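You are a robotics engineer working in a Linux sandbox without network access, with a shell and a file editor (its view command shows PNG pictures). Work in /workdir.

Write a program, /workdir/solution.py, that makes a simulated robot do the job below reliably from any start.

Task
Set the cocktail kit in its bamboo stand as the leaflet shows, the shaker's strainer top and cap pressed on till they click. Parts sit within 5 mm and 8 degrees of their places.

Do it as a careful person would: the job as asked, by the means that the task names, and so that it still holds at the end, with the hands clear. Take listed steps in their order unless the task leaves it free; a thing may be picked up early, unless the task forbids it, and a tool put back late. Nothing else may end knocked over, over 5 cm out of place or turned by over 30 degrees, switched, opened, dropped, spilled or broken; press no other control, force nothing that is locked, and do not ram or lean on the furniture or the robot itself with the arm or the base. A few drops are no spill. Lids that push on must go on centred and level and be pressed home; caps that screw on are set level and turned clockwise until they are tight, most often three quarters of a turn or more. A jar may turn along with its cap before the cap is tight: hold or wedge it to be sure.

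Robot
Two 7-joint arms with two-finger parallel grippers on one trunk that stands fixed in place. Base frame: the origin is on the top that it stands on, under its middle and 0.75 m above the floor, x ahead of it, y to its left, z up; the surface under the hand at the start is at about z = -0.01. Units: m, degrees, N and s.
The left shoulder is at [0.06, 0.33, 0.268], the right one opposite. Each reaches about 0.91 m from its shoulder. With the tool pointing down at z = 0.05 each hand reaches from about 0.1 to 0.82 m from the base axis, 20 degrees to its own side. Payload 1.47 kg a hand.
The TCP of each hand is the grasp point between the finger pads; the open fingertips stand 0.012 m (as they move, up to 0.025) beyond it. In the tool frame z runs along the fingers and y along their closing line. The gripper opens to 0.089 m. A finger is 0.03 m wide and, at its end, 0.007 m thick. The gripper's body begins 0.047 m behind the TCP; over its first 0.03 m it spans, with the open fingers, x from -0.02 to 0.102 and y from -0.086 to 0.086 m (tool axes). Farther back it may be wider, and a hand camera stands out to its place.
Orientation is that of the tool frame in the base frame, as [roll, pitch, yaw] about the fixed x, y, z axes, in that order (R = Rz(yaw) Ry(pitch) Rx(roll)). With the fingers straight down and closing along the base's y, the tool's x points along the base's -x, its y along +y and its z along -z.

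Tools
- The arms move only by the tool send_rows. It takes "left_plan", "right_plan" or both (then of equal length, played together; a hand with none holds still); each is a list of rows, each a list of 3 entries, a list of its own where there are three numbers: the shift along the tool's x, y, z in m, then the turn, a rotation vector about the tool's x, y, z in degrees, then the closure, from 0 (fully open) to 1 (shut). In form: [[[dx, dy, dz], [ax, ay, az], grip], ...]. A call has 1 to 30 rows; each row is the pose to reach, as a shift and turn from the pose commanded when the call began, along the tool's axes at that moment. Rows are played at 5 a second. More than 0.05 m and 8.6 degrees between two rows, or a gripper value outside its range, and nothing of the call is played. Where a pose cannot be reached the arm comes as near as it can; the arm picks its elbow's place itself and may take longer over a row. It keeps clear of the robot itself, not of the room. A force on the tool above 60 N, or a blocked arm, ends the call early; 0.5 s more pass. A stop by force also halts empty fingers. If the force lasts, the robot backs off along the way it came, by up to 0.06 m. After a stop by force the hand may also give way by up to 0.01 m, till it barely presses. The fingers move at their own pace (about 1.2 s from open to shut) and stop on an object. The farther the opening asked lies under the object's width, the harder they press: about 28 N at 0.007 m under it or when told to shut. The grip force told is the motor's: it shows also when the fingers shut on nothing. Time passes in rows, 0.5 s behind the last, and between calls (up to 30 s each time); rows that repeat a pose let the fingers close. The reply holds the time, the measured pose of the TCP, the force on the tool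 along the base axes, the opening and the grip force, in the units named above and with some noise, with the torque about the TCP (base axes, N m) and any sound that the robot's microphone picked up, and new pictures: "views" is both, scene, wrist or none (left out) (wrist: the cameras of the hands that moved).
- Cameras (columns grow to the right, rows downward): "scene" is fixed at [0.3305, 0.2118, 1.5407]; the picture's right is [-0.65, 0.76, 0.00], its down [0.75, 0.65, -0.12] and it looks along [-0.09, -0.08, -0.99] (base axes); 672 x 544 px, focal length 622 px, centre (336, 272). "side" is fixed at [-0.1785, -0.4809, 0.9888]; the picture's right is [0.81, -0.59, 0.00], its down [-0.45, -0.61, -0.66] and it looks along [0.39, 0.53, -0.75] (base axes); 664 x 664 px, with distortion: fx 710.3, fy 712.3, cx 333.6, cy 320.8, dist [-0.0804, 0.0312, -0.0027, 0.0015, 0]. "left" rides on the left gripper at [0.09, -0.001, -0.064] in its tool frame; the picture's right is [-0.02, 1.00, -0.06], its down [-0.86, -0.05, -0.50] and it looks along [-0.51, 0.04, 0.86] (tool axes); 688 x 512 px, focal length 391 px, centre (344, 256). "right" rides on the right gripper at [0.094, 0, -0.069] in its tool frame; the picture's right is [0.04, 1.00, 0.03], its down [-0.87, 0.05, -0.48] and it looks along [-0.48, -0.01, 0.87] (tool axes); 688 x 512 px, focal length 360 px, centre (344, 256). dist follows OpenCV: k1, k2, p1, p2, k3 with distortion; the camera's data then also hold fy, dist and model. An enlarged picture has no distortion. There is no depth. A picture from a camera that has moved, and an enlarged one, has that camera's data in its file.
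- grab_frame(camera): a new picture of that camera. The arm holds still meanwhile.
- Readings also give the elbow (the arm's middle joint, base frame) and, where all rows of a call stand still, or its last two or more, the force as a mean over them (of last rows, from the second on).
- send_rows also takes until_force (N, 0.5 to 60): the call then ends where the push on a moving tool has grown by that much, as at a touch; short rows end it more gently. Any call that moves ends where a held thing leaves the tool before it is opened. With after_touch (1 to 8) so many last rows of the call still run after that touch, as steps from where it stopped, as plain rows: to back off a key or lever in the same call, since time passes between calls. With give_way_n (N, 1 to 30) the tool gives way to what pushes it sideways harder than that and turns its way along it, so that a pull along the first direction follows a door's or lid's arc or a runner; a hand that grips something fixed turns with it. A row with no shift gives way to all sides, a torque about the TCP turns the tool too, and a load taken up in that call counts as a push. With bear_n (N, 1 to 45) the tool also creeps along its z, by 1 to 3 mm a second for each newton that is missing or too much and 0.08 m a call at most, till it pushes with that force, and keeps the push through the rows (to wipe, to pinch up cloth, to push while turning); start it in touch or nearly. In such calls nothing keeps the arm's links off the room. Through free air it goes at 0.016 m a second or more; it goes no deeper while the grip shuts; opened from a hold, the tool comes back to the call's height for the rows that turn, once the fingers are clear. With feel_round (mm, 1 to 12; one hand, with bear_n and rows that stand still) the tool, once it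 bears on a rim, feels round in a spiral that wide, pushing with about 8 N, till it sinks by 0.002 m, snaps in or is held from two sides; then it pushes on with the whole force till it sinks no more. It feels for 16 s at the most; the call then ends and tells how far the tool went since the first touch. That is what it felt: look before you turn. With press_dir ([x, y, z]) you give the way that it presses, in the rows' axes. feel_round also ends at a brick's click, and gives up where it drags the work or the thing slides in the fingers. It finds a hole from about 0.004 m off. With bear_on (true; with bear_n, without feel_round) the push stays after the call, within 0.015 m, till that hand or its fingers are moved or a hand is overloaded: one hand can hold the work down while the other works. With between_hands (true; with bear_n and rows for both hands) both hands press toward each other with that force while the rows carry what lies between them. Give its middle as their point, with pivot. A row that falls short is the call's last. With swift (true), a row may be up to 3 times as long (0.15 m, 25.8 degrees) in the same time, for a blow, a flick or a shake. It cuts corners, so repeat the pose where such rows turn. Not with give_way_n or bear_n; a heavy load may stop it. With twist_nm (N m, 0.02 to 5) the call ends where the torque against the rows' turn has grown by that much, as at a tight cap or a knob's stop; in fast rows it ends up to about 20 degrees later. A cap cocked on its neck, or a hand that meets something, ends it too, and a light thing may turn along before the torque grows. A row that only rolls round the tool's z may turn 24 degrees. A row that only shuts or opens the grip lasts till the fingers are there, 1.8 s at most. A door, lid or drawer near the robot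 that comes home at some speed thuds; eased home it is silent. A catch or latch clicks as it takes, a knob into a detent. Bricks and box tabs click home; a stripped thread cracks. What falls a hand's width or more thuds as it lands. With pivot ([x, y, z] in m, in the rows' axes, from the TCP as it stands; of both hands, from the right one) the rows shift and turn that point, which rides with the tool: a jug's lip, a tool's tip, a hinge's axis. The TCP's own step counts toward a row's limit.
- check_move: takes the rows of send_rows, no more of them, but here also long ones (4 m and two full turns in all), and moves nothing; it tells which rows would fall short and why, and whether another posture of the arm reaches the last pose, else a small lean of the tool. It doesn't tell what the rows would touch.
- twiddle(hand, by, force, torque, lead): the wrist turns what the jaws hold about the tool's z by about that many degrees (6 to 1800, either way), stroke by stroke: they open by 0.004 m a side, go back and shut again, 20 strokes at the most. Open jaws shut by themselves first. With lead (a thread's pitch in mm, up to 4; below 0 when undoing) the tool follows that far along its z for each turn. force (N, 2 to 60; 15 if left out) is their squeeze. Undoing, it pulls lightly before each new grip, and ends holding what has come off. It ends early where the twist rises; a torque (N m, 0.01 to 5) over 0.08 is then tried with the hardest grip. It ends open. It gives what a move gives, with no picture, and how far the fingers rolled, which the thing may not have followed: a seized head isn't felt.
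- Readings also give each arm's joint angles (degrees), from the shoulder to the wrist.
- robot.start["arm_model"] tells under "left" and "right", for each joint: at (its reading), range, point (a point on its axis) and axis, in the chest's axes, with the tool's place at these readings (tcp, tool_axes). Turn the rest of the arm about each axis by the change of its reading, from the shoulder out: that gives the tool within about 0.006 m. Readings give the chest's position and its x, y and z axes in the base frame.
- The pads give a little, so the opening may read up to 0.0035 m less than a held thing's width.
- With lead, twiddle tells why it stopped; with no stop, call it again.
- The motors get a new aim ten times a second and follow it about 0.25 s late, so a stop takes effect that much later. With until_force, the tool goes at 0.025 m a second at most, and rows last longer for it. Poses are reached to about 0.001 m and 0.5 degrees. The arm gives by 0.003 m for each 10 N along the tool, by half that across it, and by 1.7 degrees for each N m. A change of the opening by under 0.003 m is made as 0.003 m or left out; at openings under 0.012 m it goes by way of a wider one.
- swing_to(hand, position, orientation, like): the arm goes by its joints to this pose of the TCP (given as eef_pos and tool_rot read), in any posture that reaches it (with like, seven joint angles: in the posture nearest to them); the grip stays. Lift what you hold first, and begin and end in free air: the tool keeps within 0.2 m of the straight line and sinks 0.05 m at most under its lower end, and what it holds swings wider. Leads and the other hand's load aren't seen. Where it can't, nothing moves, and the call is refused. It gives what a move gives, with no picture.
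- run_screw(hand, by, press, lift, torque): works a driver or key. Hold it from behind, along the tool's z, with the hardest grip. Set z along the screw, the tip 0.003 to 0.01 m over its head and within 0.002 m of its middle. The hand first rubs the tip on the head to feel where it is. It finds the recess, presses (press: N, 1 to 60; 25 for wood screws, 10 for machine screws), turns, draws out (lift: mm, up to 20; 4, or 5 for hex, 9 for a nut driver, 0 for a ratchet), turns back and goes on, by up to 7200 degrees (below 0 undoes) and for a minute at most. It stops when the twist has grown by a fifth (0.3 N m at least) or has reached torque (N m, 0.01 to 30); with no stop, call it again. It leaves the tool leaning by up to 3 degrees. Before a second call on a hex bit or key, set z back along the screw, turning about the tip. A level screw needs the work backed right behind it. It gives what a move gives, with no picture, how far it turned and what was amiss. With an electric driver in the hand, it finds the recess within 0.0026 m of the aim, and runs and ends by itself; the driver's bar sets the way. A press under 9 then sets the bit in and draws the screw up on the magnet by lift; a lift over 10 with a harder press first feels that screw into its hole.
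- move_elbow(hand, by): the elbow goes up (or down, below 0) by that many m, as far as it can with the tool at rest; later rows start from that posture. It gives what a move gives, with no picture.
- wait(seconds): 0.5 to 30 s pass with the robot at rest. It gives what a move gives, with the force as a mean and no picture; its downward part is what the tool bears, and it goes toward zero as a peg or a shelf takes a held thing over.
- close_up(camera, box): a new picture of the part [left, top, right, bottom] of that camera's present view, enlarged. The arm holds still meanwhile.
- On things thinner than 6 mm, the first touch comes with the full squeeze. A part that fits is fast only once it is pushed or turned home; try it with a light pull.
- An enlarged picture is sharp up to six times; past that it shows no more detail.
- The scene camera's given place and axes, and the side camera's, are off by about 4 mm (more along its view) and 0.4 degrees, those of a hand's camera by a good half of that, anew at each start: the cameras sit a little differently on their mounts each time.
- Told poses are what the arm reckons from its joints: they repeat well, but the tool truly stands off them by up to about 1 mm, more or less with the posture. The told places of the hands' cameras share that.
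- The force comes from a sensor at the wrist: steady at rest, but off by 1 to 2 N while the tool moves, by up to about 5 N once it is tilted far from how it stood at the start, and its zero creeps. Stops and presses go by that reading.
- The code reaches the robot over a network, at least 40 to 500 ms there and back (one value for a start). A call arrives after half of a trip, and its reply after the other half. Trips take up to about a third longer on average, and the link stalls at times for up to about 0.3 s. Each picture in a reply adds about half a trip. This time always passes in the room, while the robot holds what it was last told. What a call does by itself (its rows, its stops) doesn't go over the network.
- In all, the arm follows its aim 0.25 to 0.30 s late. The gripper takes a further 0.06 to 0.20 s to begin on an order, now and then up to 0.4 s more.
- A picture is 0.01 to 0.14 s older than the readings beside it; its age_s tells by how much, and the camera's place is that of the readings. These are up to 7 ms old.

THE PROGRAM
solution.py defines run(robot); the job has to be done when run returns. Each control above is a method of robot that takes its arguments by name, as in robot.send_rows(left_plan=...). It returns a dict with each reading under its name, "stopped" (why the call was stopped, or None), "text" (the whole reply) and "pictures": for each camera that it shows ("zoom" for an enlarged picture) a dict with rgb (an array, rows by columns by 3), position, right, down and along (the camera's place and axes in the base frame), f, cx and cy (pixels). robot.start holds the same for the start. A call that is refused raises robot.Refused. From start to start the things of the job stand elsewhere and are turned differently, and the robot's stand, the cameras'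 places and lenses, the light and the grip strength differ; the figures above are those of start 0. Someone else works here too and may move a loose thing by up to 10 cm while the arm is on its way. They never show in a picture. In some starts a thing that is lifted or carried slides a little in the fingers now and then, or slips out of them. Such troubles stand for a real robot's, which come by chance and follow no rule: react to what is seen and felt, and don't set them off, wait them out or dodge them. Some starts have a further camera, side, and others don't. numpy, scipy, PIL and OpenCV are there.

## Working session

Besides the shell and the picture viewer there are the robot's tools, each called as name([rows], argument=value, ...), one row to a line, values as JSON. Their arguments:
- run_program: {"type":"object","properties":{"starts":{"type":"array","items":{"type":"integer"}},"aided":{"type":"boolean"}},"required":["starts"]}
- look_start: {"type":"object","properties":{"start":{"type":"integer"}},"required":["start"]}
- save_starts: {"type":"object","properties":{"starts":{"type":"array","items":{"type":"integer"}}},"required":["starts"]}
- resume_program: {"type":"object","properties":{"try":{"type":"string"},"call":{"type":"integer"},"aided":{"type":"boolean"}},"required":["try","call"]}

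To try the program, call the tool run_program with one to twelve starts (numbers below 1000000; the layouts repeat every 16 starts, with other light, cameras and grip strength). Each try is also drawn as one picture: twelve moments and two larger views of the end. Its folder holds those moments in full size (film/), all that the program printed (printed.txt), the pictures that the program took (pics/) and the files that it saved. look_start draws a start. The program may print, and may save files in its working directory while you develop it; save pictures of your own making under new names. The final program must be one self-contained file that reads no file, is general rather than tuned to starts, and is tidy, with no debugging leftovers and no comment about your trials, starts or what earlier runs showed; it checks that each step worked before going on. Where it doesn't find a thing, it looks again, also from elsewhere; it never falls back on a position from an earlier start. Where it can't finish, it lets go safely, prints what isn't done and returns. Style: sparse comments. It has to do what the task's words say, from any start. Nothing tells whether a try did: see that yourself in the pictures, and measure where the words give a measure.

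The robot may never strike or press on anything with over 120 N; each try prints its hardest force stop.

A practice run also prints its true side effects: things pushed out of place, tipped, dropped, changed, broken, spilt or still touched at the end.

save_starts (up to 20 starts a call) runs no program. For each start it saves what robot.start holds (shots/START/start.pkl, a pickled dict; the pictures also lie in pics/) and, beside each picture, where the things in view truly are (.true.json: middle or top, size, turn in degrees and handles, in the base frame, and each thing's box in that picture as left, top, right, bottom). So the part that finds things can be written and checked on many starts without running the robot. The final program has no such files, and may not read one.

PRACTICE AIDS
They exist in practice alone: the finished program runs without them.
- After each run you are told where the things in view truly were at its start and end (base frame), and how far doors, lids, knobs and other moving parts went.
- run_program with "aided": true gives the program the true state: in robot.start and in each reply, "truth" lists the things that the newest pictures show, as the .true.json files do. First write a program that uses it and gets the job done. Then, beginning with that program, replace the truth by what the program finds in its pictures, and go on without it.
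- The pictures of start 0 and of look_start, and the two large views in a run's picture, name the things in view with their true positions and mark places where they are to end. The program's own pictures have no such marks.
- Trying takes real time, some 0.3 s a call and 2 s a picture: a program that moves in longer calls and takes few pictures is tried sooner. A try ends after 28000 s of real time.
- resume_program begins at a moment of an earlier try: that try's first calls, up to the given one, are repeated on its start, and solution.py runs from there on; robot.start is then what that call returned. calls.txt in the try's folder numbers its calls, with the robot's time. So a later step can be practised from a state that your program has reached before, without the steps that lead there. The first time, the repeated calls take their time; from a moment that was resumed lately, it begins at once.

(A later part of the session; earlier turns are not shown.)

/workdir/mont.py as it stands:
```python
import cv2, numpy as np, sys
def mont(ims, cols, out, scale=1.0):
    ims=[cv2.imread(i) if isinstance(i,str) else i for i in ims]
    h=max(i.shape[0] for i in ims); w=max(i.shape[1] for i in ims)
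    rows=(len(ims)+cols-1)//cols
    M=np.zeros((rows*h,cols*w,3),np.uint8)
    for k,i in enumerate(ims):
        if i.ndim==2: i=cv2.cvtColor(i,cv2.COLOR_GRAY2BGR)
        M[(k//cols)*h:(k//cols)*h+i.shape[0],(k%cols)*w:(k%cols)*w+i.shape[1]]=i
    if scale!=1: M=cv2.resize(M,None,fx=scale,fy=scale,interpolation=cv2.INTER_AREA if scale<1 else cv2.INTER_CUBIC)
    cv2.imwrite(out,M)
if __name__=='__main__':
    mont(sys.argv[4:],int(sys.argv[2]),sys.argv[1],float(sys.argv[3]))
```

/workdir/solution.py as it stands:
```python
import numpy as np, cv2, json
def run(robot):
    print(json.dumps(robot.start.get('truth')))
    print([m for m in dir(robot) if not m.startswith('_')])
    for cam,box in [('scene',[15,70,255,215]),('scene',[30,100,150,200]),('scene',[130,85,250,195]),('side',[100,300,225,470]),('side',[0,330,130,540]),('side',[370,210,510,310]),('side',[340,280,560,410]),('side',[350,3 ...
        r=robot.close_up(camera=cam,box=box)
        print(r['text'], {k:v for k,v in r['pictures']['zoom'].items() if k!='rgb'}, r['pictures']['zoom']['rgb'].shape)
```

```bash
cd /workdir; python3 - <<'E'
import json,glob,pickle
def tr(s):
    T={}
    for f in glob.glob(f'shots/{s}/pics/*.true.json'):
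        for t in json.load(open(f))['things']: T[t['name']]=t
    return T
for s in [0,16,32,48,3,19,1603,14,30,3214,9,25,13,29]:
    T=tr(s); st=pickle.load(open(f'shots/{s}/start.pkl','rb'))
    print(s,list(st['pictures']),st['pictures']['scene']['position'],st['left_eef_pos'],T['bamboo stand']['size'],*[(T[n]['centre'],T[n]['yaw'],T[n]['tilt']) for n in ['bamboo stand','shaker tin','bar spoon'] if n in T])
names=set()
for d in glob.glob('shots/*'):
    T=tr(d.split('/')[1]); names|=set(T)
    for n,t in T.items():
        if t['tilt'] not in (0,90): print(d,n,t)
print(names)
E
```

```text
0 ['scene', 'right', 'left', 'side'] [0.3305 0.2118 1.5407] [0.3692, 0.1298, 0.3157] [0.275, 0.11, 0.047] ([0.273, 0.075, 0.014], -85.0, 0) ([0.45, -0.045, 0.042], 96.0, 0) ([0.314, -0.229, 0.006], -81.0, 90)
16 ['scene', 'right', 'left', 'side'] [-0.0381 -0.0235  1.1787] [0.4245, 0.1841, 0.2954] [0.275, 0.11, 0.047] ([0.273, 0.075, 0.014], -85.0, 0) ([0.45, -0.045, 0.042], 96.0, 0) ([0.314, -0.229, 0.006], -81.0, 90)
32 ['scene', 'right', 'left', 'side'] [-0.0133 -0.2289  1.1528] [0.4276, 0.1765, 0.2741] [0.275, 0.11, 0.047] ([0.273, 0.075, 0.014], -85.0, 0) ([0.45, -0.045, 0.042], 96.0, 0) ([0.314, -0.229, 0.006], -81.0, 90)
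48 ['scene', 'right', 'left', 'side'] [-0.1485 -0.1406  1.1318] [0.4162, 0.2025, 0.2752] [0.275, 0.11, 0.047] ([0.273, 0.075, 0.014], -85.0, 0) ([0.45, -0.045, 0.042], 96.0, 0) ([0.314, -0.229, 0.006], -81.0, 90)
3 ['scene', 'right', 'left', 'side'] [0.7019 0.206  1.1078] [0.3625, 0.147, 0.3489] [0.272, 0.109, 0.047] ([0.416, -0.028, 0.023], -153.0, 0) ([0.463, -0.229, 0.051], 92.0, 0) ([0.238, 0.082, 0.016], 98.0, 90)
19 ['scene', 'right', 'left', 'side'] [0.6936 0.1806 1.1179] [0.3778, 0.1018, 0.3152] [0.272, 0.109, 0.047] ([0.416, -0.028, 0.023], -153.0, 0) ([0.463, -0.229, 0.051], 92.0, 0) ([0.238, 0.082, 0.016], 98.0, 90)
1603 ['scene', 'right', 'left', 'side'] [ 0.7834 -0.2103  1.1208] [0.3646, 0.143, 0.353] [0.272, 0.109, 0.047] ([0.416, -0.028, 0.023], -153.0, 0) ([0.463, -0.229, 0.051], 92.0, 0) ([0.238, 0.082, 0.016], 98.0, 90)
14 ['scene', 'right', 'left', 'side'] [ 0.7822 -0.1587  1.1053] [0.4499, 0.1091, 0.2789] [0.302, 0.121, 0.052] ([0.501, -0.043, 0.019], 30.0, 0) ([0.819, -0.293, 0.05], 25.0, 0) ([0.322, 0.084, 0.011], 167.0, 90)
30 ['scene', 'right', 'left', 'side'] [0.5456 0.2783 1.4571] [0.3866, 0.0631, 0.2882] [0.302, 0.121, 0.052] ([0.501, -0.043, 0.019], 30.0, 0) ([0.819, -0.293, 0.05], 25.0, 0) ([0.322, 0.084, 0.011], 167.0, 90)
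3214 ['scene', 'right', 'left', 'side'] [0.8537 0.0356 1.4475] [0.389, 0.0464, 0.3336] [0.302, 0.121, 0.052] ([0.501, -0.043, 0.019], 30.0, 0) ([0.819, -0.293, 0.05], 25.0, 0) ([0.322, 0.084, 0.011], 167.0, 90)
9 ['scene', 'right', 'left', 'side'] [0.1249 0.2787 1.4587] [0.3746, 0.1147, 0.3207] [0.273, 0.109, 0.047] ([0.255, -0.062, 0.02], 23.0, 0) ([0.305, 0.364, 0.047], -83.0, 0) ([0.369, -0.273, 0.012], -75.0, 90)
25 ['scene', 'right', 'left', 'side'] [ 0.6907 -0.178   1.4221] [0.3718, 0.1236, 0.3263] [0.273, 0.109, 0.047] ([0.255, -0.062, 0.02], 23.0, 0) ([0.306, 0.364, 0.047], -83.0, 0) ([0.369, -0.273, 0.012], -75.0, 90)
13 ['scene', 'right', 'left', 'side'] [-0.072  -0.4632  1.397 ] [0.4625, -0.0189, 0.2795] [0.283, 0.113, 0.048] ([0.245, -0.075, 0.02], -40.0, 0) ([0.252, 0.289, 0.049], 69.0, 0) ([0.359, -0.343, 0.012], -79.0, 90)
29 ['scene', 'right', 'left', 'side'] [-0.0684 -0.0513  1.0842] [0.3893, 0.0404, 0.2963] [0.283, 0.113, 0.048] ([0.245, -0.075, 0.02], -40.0, 0) ([0.252, 0.289, 0.049], 69.0, 0) ([0.359, -0.343, 0.012], -79.0, 90)
{'leaflet', 'tool rest', 'bamboo stand', 'shaker tin', 'flat bottle opener', 'strainer top', 'muddler', 'copper jigger', 'shaker cap', 'bar spoon', 'cocktail strainer'}
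```

```bash
cd /workdir; mkdir -p src exp; cat > src/a_base.py <<'E'
"""Sets a cocktail kit in its bamboo stand with a two-armed robot."""
import itertools
import math

import cv2
import numpy as np
from scipy import ndimage
from scipy.spatial.transform import Rotation

DEG = math.pi / 180
EX, EY, EZ = np.eye(3)
HANDS = ("left", "right")


class Failed(Exception):
    """A step did not work out."""


# ---------------------------------------------------------------- geometry

def vec(*values):
    return np.array(values, float)


def unit(v):
    v = np.asarray(v, float)
    return v / np.maximum(np.linalg.norm(v, axis=-1, keepdims=True), 1e-12)


def norm(v):
    return float(np.linalg.norm(v))


def wrap(angle):
    return (angle + math.pi) % (2 * math.pi) - math.pi


def turn(rotvec):
    return cv2.Rodrigues(np.array(rotvec, float))[0]


def turn_of(matrix):
    return Rotation.from_matrix(matrix).as_rotvec()


def pose(position=(0, 0, 0), rotation=np.eye(3)):
    result = np.eye(4)
    result[:3, :3] = rotation
    result[:3, 3] = position
    return result


def frame(position, z, x):
    """The pose with this z axis whose x axis is as near to x as it can be."""
    z = unit(z)
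    y = unit(np.cross(z, x))
    return pose(position, np.column_stack([np.cross(y, z), y, z]))


def upright(position, yaw=0.0):
    return pose(position, turn(EZ * yaw))


def inverse(T):
    return pose(-T[:3, :3].T @ T[:3, 3], T[:3, :3].T)


def shifted(T, offset):
    return pose(T[:3, 3] + offset, T[:3, :3])


def apply(T, points):
    return np.asarray(points, float) @ T[:3, :3].T + T[:3, 3]


def heading(angle):
    return vec(math.cos(angle), math.sin(angle), 0)


def azimuth(v):
    return math.atan2(v[1], v[0])


def between(a, b):
    return math.acos(np.clip(unit(a) @ unit(b), -1, 1))


def gap(A, B):
    """Distance and angle between two poses."""
    return norm(A[:3, 3] - B[:3, 3]), norm(turn_of(A[:3, :3].T @ B[:3, :3]))


def line(A, B, step, step_angle):
    """Poses from A (left out) to B."""
    distance, angle = gap(A, B)
    count = max(1, math.ceil(max(distance / step, angle / step_angle)))
    rotvec = turn_of(A[:3, :3].T @ B[:3, :3])
    return [pose(A[:3, 3] + t * (B[:3, 3] - A[:3, 3]), A[:3, :3] @ turn(rotvec * t))
            for t in np.arange(1, count + 1) / count]


def other(hand):
    return HANDS[hand == HANDS[0]]
E
cat > src/b_kin.py <<'E'


# -------------------------------------------------------------- kinematics

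class Chain:
    """One arm's kinematics, for many postures at once."""

    def __init__(self, start, hand):
        model = start["arm_model"][hand]
        chest = pose(start["chest position"], np.array(start["chest axes"]).T)
        self.at = np.radians(model["at"])
        self.low, self.high = np.radians(model["range"]).T
        self.points = apply(chest, model["point"])
        self.axes = unit(np.array(model["axis"]) @ chest[:3, :3].T)
        self.tool = read_pose(start, hand)
        self.skew = np.array([np.cross(np.eye(3), axis) for axis in self.axes])
        self.skew2 = self.skew @ self.skew

    def links(self, q):
        """How each link has moved since the model's posture: (n, 7, 4, 4)."""
        angle = (np.atleast_2d(q) - self.at)[:, :, None, None]
        moves = np.zeros(angle.shape[:2] + (4, 4))
        rotation = np.eye(3) + np.sin(angle) * self.skew + (1 - np.cos(angle)) * self.skew2
        moves[..., :3, :3] = rotation
        moves[..., :3, 3] = self.points - (rotation @ self.points[:, :, None])[..., 0]
        moves[..., 3, 3] = 1
        for j in range(1, 7):
            moves[:, j] = moves[:, j - 1] @ moves[:, j]
        return moves

    def forward(self, q):
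        return self.links(q)[:, 6] @ self.tool

    def jacobian(self, q):
        moves = self.links(q)
        tool = moves[:, 6] @ self.tool
        axes = (moves[..., :3, :3] @ self.axes[:, :, None])[..., 0]
        points = (moves[..., :3, :3] @ self.points[:, :, None])[..., 0] + moves[..., :3, 3]
        columns = np.concatenate([np.cross(axes, tool[:, None, :3, 3] - points), 0.3 * axes], 2)
        return tool, columns.transpose(0, 2, 1)

    def solve(self, goals, seeds, rounds=30, margin=2 * DEG):
        """Postures near the seeds that reach the goals, and which of them do."""
        q = np.array(np.atleast_2d(seeds), float)
        goals = np.broadcast_to(goals, (len(q), 4, 4))
        done = np.zeros(len(q), bool)
        live = np.arange(len(q))
        for _ in range(rounds):
            tool, jacobian = self.jacobian(q[live])
            rest = goals[live, :3, :3] @ tool[:, :3, :3].transpose(0, 2, 1)
            sine = 0.5 * (rest[:, [2, 0, 1], [1, 2, 0]] - rest[:, [1, 2, 0], [2, 0, 1]])
            angle = np.arctan2(np.linalg.norm(sine, axis=1), 0.5 * (np.trace(rest, axis1=1, axis2=2) - 1))
            error = np.hstack([goals[live, :3, 3] - tool[:, :3, 3], 0.3 * unit(sine) * angle[:, None]])
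            size = np.linalg.norm(error, axis=1)
            busy = size > 2e-4
            done[live[~busy]] = True
            live, jacobian, error, size = live[busy], jacobian[busy], error[busy], size[busy]
            if not len(live):
                break
            across = jacobian.transpose(0, 2, 1)
            damping = (2e-5 + 0.03 * size ** 2)[:, None, None] * np.eye(6)
            step = (across @ np.linalg.solve(jacobian @ across + damping, error[..., None]))[..., 0]
            step /= np.maximum(1, np.abs(step).max(1, keepdims=True) / 0.6)
            q[live] = np.clip(q[live] + step, self.low + margin, self.high - margin)
        return q, done


def read_pose(reply, hand):
    rotation = Rotation.from_euler("xyz", reply[hand + "_tool_rot"], degrees=True)
    return pose(reply[hand + "_eef_pos"], rotation.as_matrix())
E
cat > exp/lib.py <<'E'

import time, pickle
np.set_printoptions(precision=4,suppress=True,linewidth=200)
class X:
    def __init__(s,robot):
        s.r=robot; s.last=robot.start
        s.ch={h:Chain(robot.start,h) for h in HANDS}
        s.grip={h:0.0 for h in HANDS}
        s.cam={}
        for h in HANDS:
            p=robot.start['pictures'][h]
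            s.cam[h]=inverse(read_pose(robot.start,h))@pose(p['position'],np.column_stack([p['right'],p['down'],p['along']]))
        s.truth={t['name']:t for t in robot.start.get('truth',[])}
        s.log=[]
    def T(s,h): return read_pose(s.last,h)
    def q(s,h): return np.radians(s.last[h+'_joint angles'])
    def move(s,h,goals,grip=None,step=0.04,ang=8*DEG,**kw):
        if not isinstance(goals,list): goals=[goals]
        if grip is not None: s.grip[h]=grip
        path=[];A=s.T(h)
        for G in goals: path+=line(A,G,step,ang); A=G
        while path:
            A=inverse(s.T(h)); rows=[]
            for P in path[:30]:
                D=A@P; rows.append([D[:3,3].tolist(),(turn_of(D[:3,:3])/DEG).tolist(),s.grip[h]])
            path=path[30:]
            t=time.time()
            s.last=s.r.send_rows(**{h+'_plan':rows},**kw)
            if s.last['stopped']: break
        d,a=gap(s.T(h),goals[-1])
        print('move',h,'err %.1f mm %.2f deg'%(d*1e3,a/DEG),s.last[h+'_joint angles'],s.last['stopped'],'clock',s.last['clock'],'rt %.1f'%(time.time()-t))
        return s.last
    def swing(s,h,G,like=None):
        t=time.time()
        kw={} if like is None else {'like':np.degrees(like).tolist()}
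        try: s.last=s.r.swing_to(hand=h,position=G[:3,3].tolist(),orientation=Rotation.from_matrix(G[:3,:3]).as_euler('xyz',degrees=True).tolist(),**kw)
        except s.r.Refused as e:
            print('refused',e); return None
        d,a=gap(s.T(h),G)
        print('swing',h,'err %.1f mm %.2f deg'%(d*1e3,a/DEG),s.last[h+'_joint angles'],'like',None if like is None else np.degrees(like).round(1),'clock',s.last['clock'],'rt %.1f'%(time.time()-t),'fkerr',np.array(gap(s.ch[h].forward(s.q(h))[0],s.T(h))))
        return s.last
    def look(s,h,target,az,tilt,dist,roll=0):
        d=-(math.cos(tilt)*EZ+math.sin(tilt)*heading(az))
        C=frame(np.array(target)-d*dist,d,np.cross(heading(az+math.pi),d))
        C=C@pose((0,0,0),turn(EX*-12*DEG))
        return C@inverse(s.cam[h])
    def grab(s,c,tag):
        r=s.r.grab_frame(camera=c); p=r['pictures'][c]
        for t in r.get('truth',[]): s.truth[t['name']]=t
        s.log.append((tag,c,p,{h:s.T(h) for h in HANDS},dict(s.truth))); return p
    def zoom(s,c,P,rad,tag):
        p=s.r.start['pictures'][c]
        C=s.T(c)@s.cam[c] if c in HANDS else pose(p['position'],np.column_stack([p['right'],p['down'],p['along']]))
        l=apply(inverse(C),P); u=p['cx']+p['f']*l[0]/l[2]; v=p['cy']+p['f']*l[1]/l[2]; k=p['f']*rad/l[2]
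        H,W=p['rgb'].shape[:2]
        box=[int(max(0,u-k)),int(max(0,v-k)),int(min(W,u+k)),int(min(H,v+k))]
        try: r=s.r.close_up(camera=c,box=box)
        except s.r.Refused as e:
            print('refused',box,e); return
        for t in r.get('truth',[]): s.truth[t['name']]=t
        s.log.append((tag,c,r['pictures']['zoom'],{h:s.T(h) for h in HANDS},dict(s.truth)))
    def save(s): pickle.dump(s.log,open('log.pkl','wb'))
E
cat > exp/e1.py <<'E'
def run(robot):
    x=X(robot)
    sc=robot.start['pictures']['side']['position']
    P=vec(0.36,0.30,0.32)
    d=unit(P-sc)
    y=-d; z=unit(-EZ-(-EZ@y)*y)
    G=pose(P,np.column_stack([np.cross(y,z),y,z]))
    r=x.move('left',G); print(r['text']); print(r.keys())
    for g in (0,0.6,1):
        r=x.move('left',G,grip=g); print(r['left_width'],r['left_gripper_force'],r['left_eef_pos'])
        x.zoom('side',apply(G,(0.02,0,-0.06)),0.13,'side%g'%g)
    G2=G@pose((0,0,0),turn(EZ*90*DEG))
    print(robot.check_move(left_plan=[[[0,0,0],[0,0,90],0]]))
    print(robot.check_move(left_plan=[[[0,0,0],[0,0,-90],0]]))
    print(robot.check_move(left_plan=[[[0,0,-0.1],[0,0,0],0],[[-0.8,0,0],[0,0,0],0]]))
    x.move('left',G2)
    for g in (1,0.6,0):
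        r=x.move('left',G2,grip=g)
        x.zoom('side',apply(G2,(0.0,0,-0.06)),0.13,'front%g'%g)
    for g in (0.1,0.2,0.3,0.4,0.5,0.6,0.7,0.8,0.9,0):
        r=x.move('left',G2,grip=g); print(g,r['left_width'])
    # swing tests
    for h,q in (('left',[-40,-30,0,70,0,100,-100]),('right',[-40,-30,0,70,0,100,-100]),('right',[-40,-30,30,70,10,100,-10]),('left',[10,-40,-40,60,-20,90,100])):
        q=np.radians(q); G=x.ch[h].forward(q)[0]; print(G[:3,3])
        r=x.swing(h,G,q)
        if r: print(r['text'][-300:])
    x.grab('scene','park')
    for i in range(3): x.move('left',shifted(x.T('left'),(0,0,0.02*(-1)**i)),step=0.004)
    for i in range(2): x.move('right',shifted(x.T('right'),(0.1*(-1)**i,0,0)),step=0.02)
    x.save()
E
cat src/a_base.py src/b_kin.py exp/lib.py exp/e1.py > solution.py
python3 -c "
from solution import *
st=pickle.load(open('shots/2/start.pkl','rb'))
for h,q in (('left',[-40,-30,0,70,0,100,-100]),('right',[-40,-30,0,70,0,100,-100]),('right',[-40,-30,30,70,10,100,-10]),('left',[10,-40,-40,60,-20,90,100]),('right',[0]*7)):
    c=Chain(st,h); print(c.forward(np.radians(q))[0])
L=c.links(np.zeros(7))[0]
for j in range(7): print(apply(L[j],c.points[j]),L[j][:3,:3]@c.axes[j])
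"
```

```text
[[ 0.531  -0.6893  0.4928  0.2718]
 [-0.8401 -0.352   0.4128  0.5079]
 [-0.1111 -0.6332 -0.766   0.7201]
 [ 0.      0.      0.      1.    ]]
[[ 0.5311  0.6897  0.4923  0.272 ]
 [ 0.8399 -0.3518 -0.4132 -0.5078]
 [-0.1118  0.6329 -0.7661  0.72  ]
 [ 0.      0.      0.      1.    ]]
[[ 0.8267  0.0384  0.5613  0.3877]
 [ 0.159  -0.9729 -0.1676 -0.2517]
 [ 0.5396  0.2278 -0.8105  0.6803]
 [ 0.      0.      0.      1.    ]]
[[-0.6756  0.1658  0.7184  0.1363]
 [ 0.6304  0.6351  0.4463  0.7034]
 [-0.3822  0.7544 -0.5336  0.7578]
 [ 0.      0.      0.      1.    ]]
[[-1.     -0.0003 -0.     -0.0412]
 [ 0.0003 -1.      0.0002 -0.3301]
 [-0.      0.0002  1.      1.1505]
 [ 0.      0.      0.      1.    ]]
[ 0.06   -0.33    0.2679] [0. 0. 1.]
[ 0.06   -0.33    0.2679] [ 0.0001  1.     -0.    ]
[ 0.0601 -0.33    0.5609] [-0.  0.  1.]
[ 0.1124 -0.33    0.561 ] [ 0.0001  1.     -0.    ]
[ 0.0349 -0.33    0.9036] [0.0001 0.     1.    ]
[ 0.0349 -0.33    0.9036] [ 0.0001  1.     -0.0001]
[-0.0411 -0.33    1.0006] [-0.      0.0001  1.    ]
```

run_program(starts=[2], aided=true)

```text
start 2: the program ran to its end; ended at 49 s after 37 calls; force stops 0; side effects: none; picture: runs/004_start2/film.png
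truly, at the start (base frame, m): bamboo stand middle [0.243, 0.102, 0.02], turned -4.0 degrees; shaker tin middle [0.262, -0.084, 0.046], turned -52.0 degrees; copper jigger middle [0.222, 0.399, 0.038], turned -90.0 degrees; muddler middle [0.433, -0.184, 0.019], turned -84.0 degrees; bar spoon middle [0.449, -0.231, 0.013], turned -84.0 degrees; cocktail strainer middle [0.458, -0.289, 0.016], turned -87.0 degrees; flat bottle opener middle [0.473, -0.381, 0.012], turned -91.0 degrees; strainer top middle [0.206, 0.283, 0.021], turned 108.0 degrees; shaker cap middle [0.287, 0.292, 0.008], turned -2.0 degrees; leaflet middle [0.58, 0.261, 0.132], turned -84.0 degrees; tool rest middle [0.453, -0.279, 0.008], turned -84.0 degrees
truly, at the end (base frame, m): bamboo stand middle [0.243, 0.102, 0.02], turned -4.0 degrees; shaker tin middle [0.262, -0.084, 0.046], turned -52.0 degrees; copper jigger middle [0.222, 0.399, 0.038], turned -90.0 degrees; muddler middle [0.433, -0.184, 0.019], turned -84.0 degrees; bar spoon middle [0.449, -0.231, 0.013], turned -84.0 degrees; cocktail strainer middle [0.458, -0.289, 0.016], turned -87.0 degrees; flat bottle opener middle [0.473, -0.381, 0.012], turned -91.0 degrees; strainer top middle [0.206, 0.283, 0.021], turned 108.0 degrees; shaker cap middle [0.287, 0.292, 0.008], turned -2.0 degrees
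, -52.9, 136.1, -165.8] None clock 25.2 rt 0.7
0 0.0745
[0.2718 0.5079 0.7201]
swing left err 0.6 mm 0.18 deg [-38.1, -29.7, -0.4, 69.5, -1.2, 100.4, -99.2] like [ -40.  -30.    0.   70.    0.  100. -100.] clock 29.0 rt 2.0 fkerr [0.0001 0.0008]
ce: [0.0, 0.2, 0.0]
right_torque: [-0.03, 0.01, 0.0]
right_width: 0.0887
right_gripper_force: 0.0
right_joint angles: [26.7, -3.8, 3.9, 114.4, 0.3, 69.4, -149.5]
right_elbow: [0.0879, -0.3119, 0.5642]
chest position: [-0.0, 0.0, 0.2679]
chest axes: [[1.0, 0.0, 0.0], [0.0, 1.0, 0.0], [0.0, 0.0, 1.0]]
[ 0.272  -0.5078  0.72  ]
swing right err 1.7 mm 0.20 deg [-38.2, -29.8, -0.4, 70.0, -1.2, 100.0, -99.1] like [ -40.  -30.    0.   70.    0.  100. -100.] clock 31.8 rt 1.7 fkerr [0.0004 0.0009]
1, 0.4, -0.6]
right_torque: [-0.06, -0.06, -0.02]
right_width: 0.0887
right_gripper_force: 0.2
right_joint angles: [-38.2, -29.8, -0.4, 70.0, -1.2, 100.0, -99.1]
right_elbow: [-0.019, -0.2679, 0.5481]
chest position: [-0.0, 0.0, 0.2679]
chest axes: [[1.0, 0.0, 0.0], [0.0, 1.0, 0.0], [0.0, 0.0, 1.0]]
[ 0.3877 -0.2517  0.6803]
swing right err 0.3 mm 0.19 deg [-37.6, -29.3, 29.6, 70.0, 8.3, 99.8, -9.1] like [-40. -30.  30.  70.  10. 100. -10.] clock 35.2 rt 1.5 fkerr [0.0003 0.0008]
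 [0.1, 0.2, -0.4]
right_torque: [-0.03, -0.02, -0.02]
right_width: 0.0887
right_gripper_force: 0.1
right_joint angles: [-37.6, -29.3, 29.6, 70.0, 8.3, 99.8, -9.1]
right_elbow: [-0.006, -0.2461, 0.546]
chest position: [-0.0, 0.0, 0.2679]
chest axes: [[1.0, 0.0, 0.0], [0.0, 1.0, 0.0], [0.0, 0.0, 1.0]]
[0.1363 0.7034 0.7578]
swing left err 0.5 mm 0.16 deg [7.9, -38.9, -41.0, 60.2, -17.1, 89.5, 98.7] like [ 10. -40. -40.  60. -20.  90. 100.] clock 39.8 rt 2.3 fkerr [0.0004 0.0021]
e: [0.2, 0.2, -0.4]
right_torque: [-0.03, 0.0, -0.03]
right_width: 0.0887
right_gripper_force: 0.0
right_joint angles: [-37.6, -29.3, 29.6, 70.0, 8.3, 99.8, -9.1]
right_elbow: [-0.006, -0.2461, 0.546]
chest position: [-0.0, 0.0, 0.2679]
chest axes: [[1.0, 0.0, 0.0], [0.0, 1.0, 0.0], [0.0, 0.0, 1.0]]
move left err 0.2 mm 0.00 deg [14.1, -33.3, -46.6, 48.1, -15.8, 94.8, 97.5] None clock 41.6 rt 0.8
move left err 0.3 mm 0.14 deg [7.6, -38.7, -41.2, 60.1, -16.6, 89.4, 98.4] None clock 43.4 rt 0.8
move left err 0.7 mm 0.10 deg [13.7, -33.1, -46.8, 48.1, -15.3, 94.8, 97.2] None clock 45.2 rt 0.8
move right err 1.0 mm 0.00 deg [-45.9, -8.2, 55.6, 54.5, -9.3, 97.8, 0.9] None clock 47.0 rt 0.9
move right err 0.7 mm 0.10 deg [-38.0, -29.5, 29.5, 70.1, 8.6, 99.7, -9.4] None clock 48.7 rt 0.8
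```

```bash
cd /workdir; head -52 runs/004_start2/printed.txt | cut -c1-700; python3 mont.py v/a.png 3 1 runs/004_start2/pics/*_zoom.png; ls runs/004_start2
```

```text
move left err 0.5 mm 0.31 deg [21.9, -31.9, -8.5, 130.0, -10.1, 86.3, -137.4] None clock 1.4 rt 0.7
clock: 1.4
left_eef_pos: [0.3596, 0.3003, 0.3201]
left_tool_rot: [172.8, 0.3, -153.2]
left_ft_force: [-0.7, 0.0, 0.1]
left_torque: [0.01, -0.1, -0.01]
left_width: 0.0887
left_gripper_force: 0.0
left_joint angles: [21.9, -31.9, -8.5, 130.0, -10.1, 86.3, -137.4]
left_elbow: [-0.0402, 0.378, 0.544]
right_eef_pos: [0.4528, -0.0965, 0.2688]
right_tool_rot: [-180.0, 0.0, -180.0]
right_ft_force: [0.1, 0.0, 0.1]
right_torque: [0.0, 0.02, 0.0]
right_width: 0.0887
right_gripper_force: 0.0
right_joint angles: [26.7, -3.8, 3.9, 114.4, 0.3, 69.4, -149.5]
right_elbow: [0.0879, -0.3119, 0.5642]
left joints allow a turn about the tool's z of: [110.0, -360.0]
chest position: [-0.0, 0.0, 0.2679]
chest axes: [[1.0, 0.0, 0.0], [0.0, 1.0, 0.0], [0.0, 0.0, 1.0]]
dict_keys(['stopped', 'text', 'clock', 'left_eef_pos', 'left_tool_rot', 'left_ft_force', 'left_torque', 'left_width', 'left_gripper_force', 'left_joint angles', 'left_elbow', 'right_eef_pos', 'right_tool_rot', 'right_ft_force', 'right_torque', 'right_width', 'right_gripper_force', 'right_joint angles', 'right_elbow', "left joints allow a turn about the tool's z of", 'chest position', 'chest axes', 'truth', 'pictures'])
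move left err 0.8 mm 0.36 deg [21.9, -31.6, -8.8, 129.6, -9.7, 86.4, -137.7] None clock 2.2 rt 0.4
0.0887 0.0 [0.3606, 0.2995, 0.3202]
move left err 0.6 mm 0.39 deg [21.8, -31.5, -8.6, 129.7, -10.0, 86.6, -137.1] None clock 3.6 rt 0.7
0.0357 0.1 [0.3595, 0.3002, 0.3198]
move left err 0.7 mm 0.25 deg [22.0, -31.4, -8.6, 129.6, -10.0, 86.5, -137.5] None clock 5.0 rt 0.8
0.0 22.6 [0.3606, 0.2996, 0.3198]
{'stopped': None, 'text': 'every row is in reach', 'every row is in reach': '', 'truth': [{'name': 'bamboo stand', 'centre': [0.243, 0.102, 0.02], 'size': [0.261, 0.105, 0.045], 'yaw': -4.0, 'tilt': 0, 'foot_top_z': [-0.003, 0.042]}, {'name': 'shaker tin', 'centre': [0.262, -0.084, 0.046], 'size': [0.055, 0.055, 0.098], 'yaw': -52.0, 'tilt': 0, 'foot_top_z': [-0.003, 0.095]}, {'name': 'copper jigger', 'centre': [0.222, 0.399, 0.038], 'size': [0.039, 0.039, 0.082], 'yaw': -90.0, 'tilt': 0, 'foot_top_z': [-0.003, 0.079]}, {'name': 'muddler', 'centre': [0.433, -0.184, 0.019], 'size': [0.028, 0.028, 0.168], 'yaw': -84.0, 'tilt': 90, 'foot_top_z': [0.004, 0.035]}, {'name': 'bar spoon', 'centre': 
{'stopped': None, 'text': 'every row is in reach', 'every row is in reach': '', 'truth': [{'name': 'bamboo stand', 'centre': [0.243, 0.102, 0.02], 'size': [0.261, 0.105, 0.045], 'yaw': -4.0, 'tilt': 0, 'foot_top_z': [-0.003, 0.042]}, {'name': 'shaker tin', 'centre': [0.262, -0.084, 0.046], 'size': [0.055, 0.055, 0.098], 'yaw': -52.0, 'tilt': 0, 'foot_top_z': [-0.003, 0.095]}, {'name': 'copper jigger', 'centre': [0.222, 0.399, 0.038], 'size': [0.039, 0.039, 0.082], 'yaw': -90.0, 'tilt': 0, 'foot_top_z': [-0.003, 0.079]}, {'name': 'muddler', 'centre': [0.433, -0.184, 0.019], 'size': [0.028, 0.028, 0.168], 'yaw': -84.0, 'tilt': 90, 'foot_top_z': [0.004, 0.035]}, {'name': 'bar spoon', 'centre':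 
{'stopped': None, 'text': 'left hand would fall short: row 2 (row 2: the arm is stretched; short by 0.475 m and 0.0 degrees; no clear posture reaches the last pose from here)', 'left hand would fall short': 'row 2 (row 2: the arm is stretched; short by 0.475 m and 0.0 degrees; no clear posture reaches the last pose from here)', 'truth': [{'name': 'bamboo stand', 'centre': [0.243, 0.102, 0.02], 'size': [0.261, 0.105, 0.045], 'yaw': -4.0, 'tilt': 0, 'foot_top_z': [-0.003, 0.042]}, {'name': 'shaker tin', 'centre': [0.262, -0.084, 0.046], 'size': [0.055, 0.055, 0.098], 'yaw': -52.0, 'tilt': 0, 'foot_top_z': [-0.003, 0.095]}, {'name': 'copper jigger', 'centre': [0.222, 0.399, 0.038], 'size': [0.0
move left err 0.5 mm 0.32 deg [108.7, -76.6, -44.3, 122.9, -49.1, 124.4, -175.5] None clock 8.1 rt 1.9
move left err 0.9 mm 0.37 deg [110.1, -77.8, -43.8, 122.6, -49.4, 125.8, -173.7] None clock 8.9 rt 0.4
move left err 0.8 mm 0.24 deg [111.1, -78.8, -43.6, 122.6, -49.9, 126.7, -173.4] None clock 10.3 rt 0.7
move left err 0.5 mm 0.42 deg [113.2, -80.4, -42.7, 122.4, -50.9, 128.6, -171.8] None clock 11.9 rt 0.6
move left err 0.5 mm 0.53 deg [114.4, -81.3, -42.6, 121.9, -51.1, 129.9, -170.5] None clock 13.3 rt 0.7
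0.1 0.0799
move left err 0.8 mm 0.32 deg [115.9, -82.7, -42.0, 121.5, -51.4, 131.2, -169.8] None clock 14.6 rt 0.7
0.2 0.0707
move left err 0.3 mm 0.41 deg [117.7, -84.7, -41.0, 121.7, -52.3, 132.9, -168.3] None clock 15.9 rt 0.7
0.3 0.0619
move left err 0.3 mm 0.41 deg [118.8, -85.2, -40.7, 121.6, -52.7, 134.0, -167.3] None clock 17.2 rt 0.8
0.4 0.0527
move left err 0.5 mm 0.40 deg [120.5, -86.1, -40.3, 120.9, -52.9, 135.6, -166.1] None clock 18.5 rt 0.6
0.5 0.0439
move left err 0.3 mm 0.32 deg [120.4, -86.4, -40.2, 120.8, -52.8, 135.5, -166.2] None clock 19.8 rt 0.6
0.6 0.036
move left err 0.3 mm 0.31 deg [120.3, -86.6, -39.9, 121.2, -53.0, 135.3, -166.2] None clock 21.1 rt 0.6
0.7 0.0269
move left err 1.0 mm 0.56 deg [120.1, -86.4, -40.1, 121.3, -53.1, 135.4, -165.9] None clock 22.4 rt 0.8
0.8 0.018
move left err 0.6 mm 0.32 deg [120.3, -86.4, -40.2, 121.0, -52.7, 135.4, -166.2] None clock 23.7 rt 0.6
calls.txt
film
film.png
log.pkl
pics
printed.txt
solution.py
```

View /workdir/v/a.png

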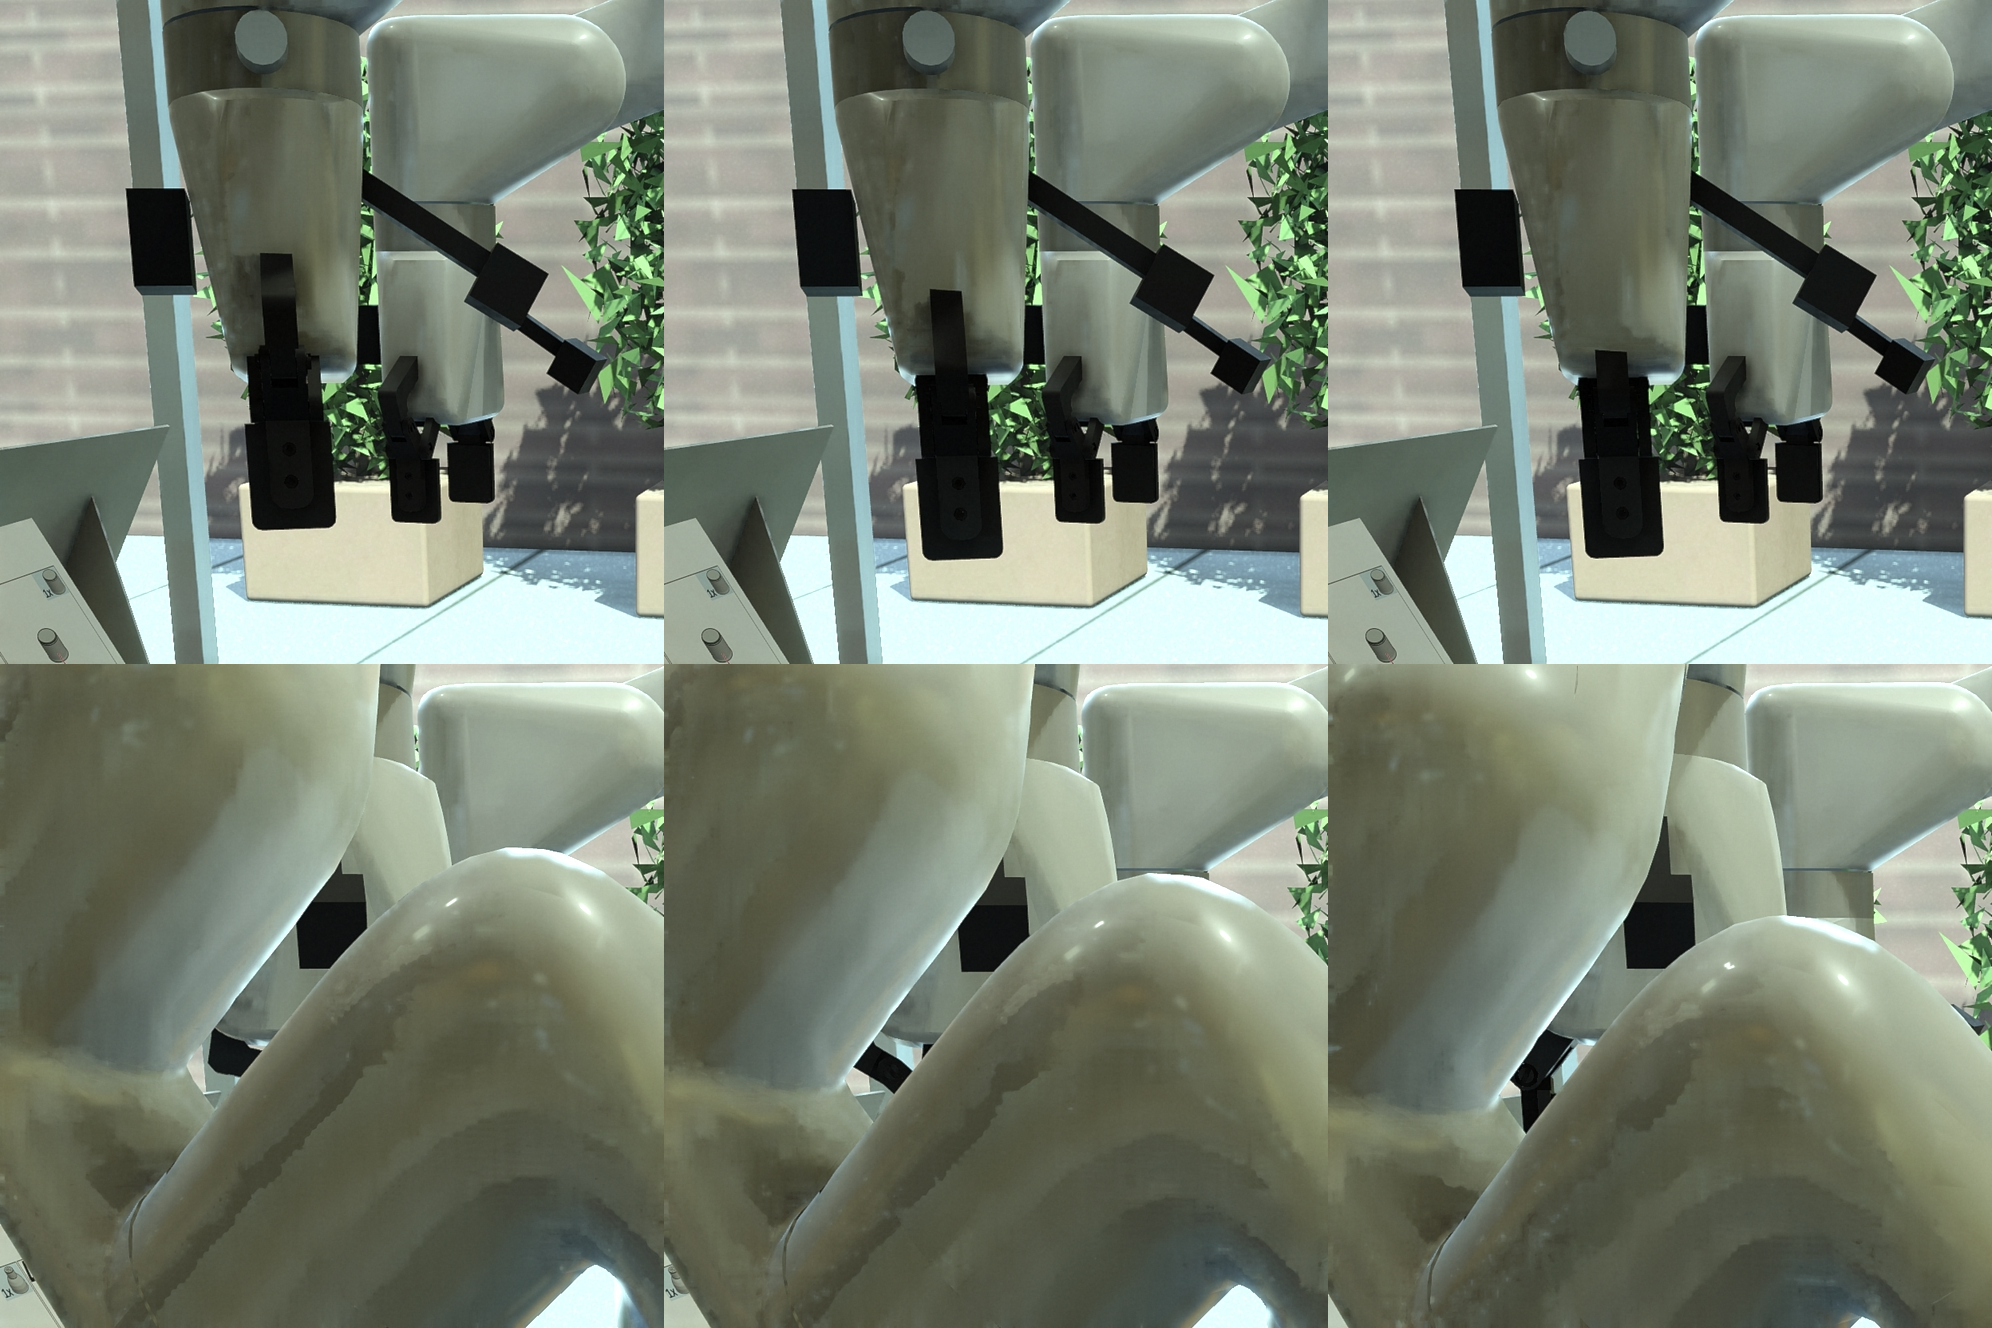

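```bash
cd /workdir
cat > exp/t1.py <<'E'
from solution import *
st=pickle.load(open('shots/2/start.pkl','rb'))
def swivel(c,q):
    L=c.links(np.radians(q))[0]
    S,E,W=c.points[0],apply(L[3],c.points[3]),apply(L[4],c.points[4])
    d=unit(W-S); u=unit(EZ-d*(d@EZ)); e=E-S
    return math.degrees(math.atan2(np.cross(u,e)@d,u@e)),E
for h,qs in (('right',[[-37.6, -29.3, 29.6, 70.0, 8.3, 99.8, -9.1],[-45.9, -8.2, 55.6, 54.5, -9.3, 97.8, 0.9]]),('left',[[7.9, -38.9, -41.0, 60.2, -17.1, 89.5, 98.7],[14.1, -33.3, -46.6, 48.1, -15.8, 94.8, 97.5]]),('left',[st['left_joint angles'],[21.9, -31.9, -8.5, 130.0, -10.1, 86.3, -137.4]])):
    c=Chain(st,h); q=np.radians(qs[0])
    for P in line(c.forward(q)[0],c.forward(np.radians(qs[1]))[0],0.005,0.02): q=c.solve(P,q)[0][0]
    print(qs,np.degrees(q).round(1),[swivel(c,k) for k in qs+[np.degrees(q)]],sep='\n')
# triangulate pole
def ray(p,u,v):
    d=p['along']+p['right']*(u-p['cx'])/p['f']+p['down']*(v-p['cy'])/p['f']; return p['position'],unit(d)
def onplane(p,u,v,ax,val):
    o,d=ray(p,u,v); return o+d*(val-o[ax])/d[ax]
P=lambda s,c:pickle.load(open(f'shots/{s}/start.pkl','rb'))['pictures'][c]
print('pole',onplane(P(0,'side'),0,215,1,0),onplane(P(0,'side'),232,465,1,0),onplane(P(0,'side'),280,440,1,0),onplane(P(0,'side'),243,515,2,0))
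print(onplane(P(10,'scene'),0,973-544,1,0),onplane(P(10,'scene'),255,957-544,1,0),onplane(P(9,'scene'),672,392,1,0),onplane(P(0,'scene'),440,0,1,0))
print(onplane(P(3,'side'),331,38,0,-0.12),onplane(P(3,'side'),310,22,0,-0.12),onplane(P(3,'side'),352,56,0,-0.12))
E
python3 -c "import sys; sys.path.insert(0,'.'); exec(open('exp/t1.py').read())"
cat > exp/t2.py <<'E'
from solution import *
from mont import mont
LIMBS = (
    (0, (0, 0, 0.03), (0, 0, 0.27), 0.052), (0, (0, 0, 0.268), (0, 0.085, 0.268), 0.056),
    (1, (0, 0.085, 0.268), (0, 0.075, 0.36), 0.054), (1, (0, 0.075, 0.36), (0, 0, 0.42), 0.052),
    (1, (0, 0, 0.42), (0, 0, 0.49), 0.05), (2, (0, 0, 0.49), (0.0525, 0, 0.561), 0.052),
    (3, (0.0525, 0, 0.561), (0.0525, 0.075, 0.561), 0.052), (3, (0.0525, 0.075, 0.561), (0.0, 0.06, 0.64), 0.048),
    (3, (0.0, 0.06, 0.64), (-0.025, 0, 0.69), 0.048), (3, (-0.025, 0, 0.69), (-0.025, 0, 0.79), 0.046),
    (4, (-0.025, 0, 0.79), (-0.025, -0.06, 0.85), 0.042), (4, (-0.025, -0.06, 0.85), (-0.025, -0.06, 0.9036), 0.044),
    (5, (-0.025, -0.06, 0.9036), (-0.025, 0.01, 0.9036), 0.046), (5, (-0.025, 0, 0.9036), (-0.101, 0, 0.9036), 0.048),
    (5, (-0.101, 0, 0.9036), (-0.101, 0, 1.0), 0.044))
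ims=[]
for s,cam in ((0,'side'),(1,'side'),(3,'side'),(2,'side'),(10,'scene'),(13,'scene')):
    st=pickle.load(open(f'shots/{s}/start.pkl','rb')); p=st['pictures'][cam]; im=p['rgb'][:,:,::-1].copy()
    C=inverse(pose(p['position'],np.column_stack([p['right'],p['down'],p['along']])))
    for h in HANDS:
        m=np.zeros(im.shape[:2],np.uint8)
        c=Chain(st,h); Z=c.links(np.zeros(7))[0]; b=c.points[0]*[1,1,0]
        for j,a,e,r in LIMBS:
            for t in np.linspace(0,1,6):
                l=apply(C@inverse(Z[j]),b+np.array(a)*(1-t)+np.array(e)*t)
                if l[2]>0.05: cv2.circle(m,(int(p['cx']+p['f']*l[0]/l[2]),int(p['cy']+p['f']*l[1]/l[2])),int(p['f']*r/l[2]),255,-1)
        cv2.drawContours(im,cv2.findContours(m,cv2.RETR_LIST,cv2.CHAIN_APPROX_NONE)[0],-1,(0,0,255) if h=='left' else (0,255,0),1)
    ims.append(im)
mont(ims,3,'v/a.png',0.8)
E
python3 -c "import sys; sys.path.insert(0,'.'); exec(open('exp/t2.py').read())"
```

```text
[[-37.6, -29.3, 29.6, 70.0, 8.3, 99.8, -9.1], [-45.9, -8.2, 55.6, 54.5, -9.3, 97.8, 0.9]]
[-47.5  -8.6  56.5  54.5  -8.6  97.7   0.5]
[(-55.77995568169151, array([-0.0063, -0.2463,  0.5458])), (-17.08305735375878, array([ 0.0824, -0.291 ,  0.5622])), (-18.044044524217604, array([ 0.0821, -0.2895,  0.562 ]))]
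[[7.9, -38.9, -41.0, 60.2, -17.1, 89.5, 98.7], [14.1, -33.3, -46.6, 48.1, -15.8, 94.8, 97.5]]
[ 14.2 -33.4 -46.5  48.1 -16.   94.8  97.6]
[(-92.06792169709252, array([-0.087 ,  0.3852,  0.5209])), (-91.0804114959133, array([-0.0575,  0.3988,  0.5327])), (-91.27183611481102, array([-0.0576,  0.399 ,  0.5326]))]
[[30.0, -27.2, -12.3, 128.1, -5.8, 78.4, -159.9], [21.9, -31.9, -8.5, 130.0, -10.1, 86.3, -137.4]]
[  21.7  -31.9   -8.3  130.   -10.    86.3 -137.5]
[(-8.275513673677347, array([-0.0109,  0.3838,  0.552 ])), (-7.175728733921975, array([-0.0399,  0.3785,  0.5442])), (-7.0188915437978805, array([-0.0401,  0.3779,  0.5442]))]
pole [-0.1365  0.      0.6376] [0.0018 0.     0.1194] [0.0804 0.     0.1084] [-0.0038 -0.016   0.    ]
[-0.154  -0.      0.6584] [-0.0077  0.      0.0601] [-0.1374  0.      0.6092] [-0.1453  0.      0.6968]
[-0.12    0.0098  0.8134] [-0.12   -0.0468  0.8418] [-0.12    0.0692  0.7789]
```

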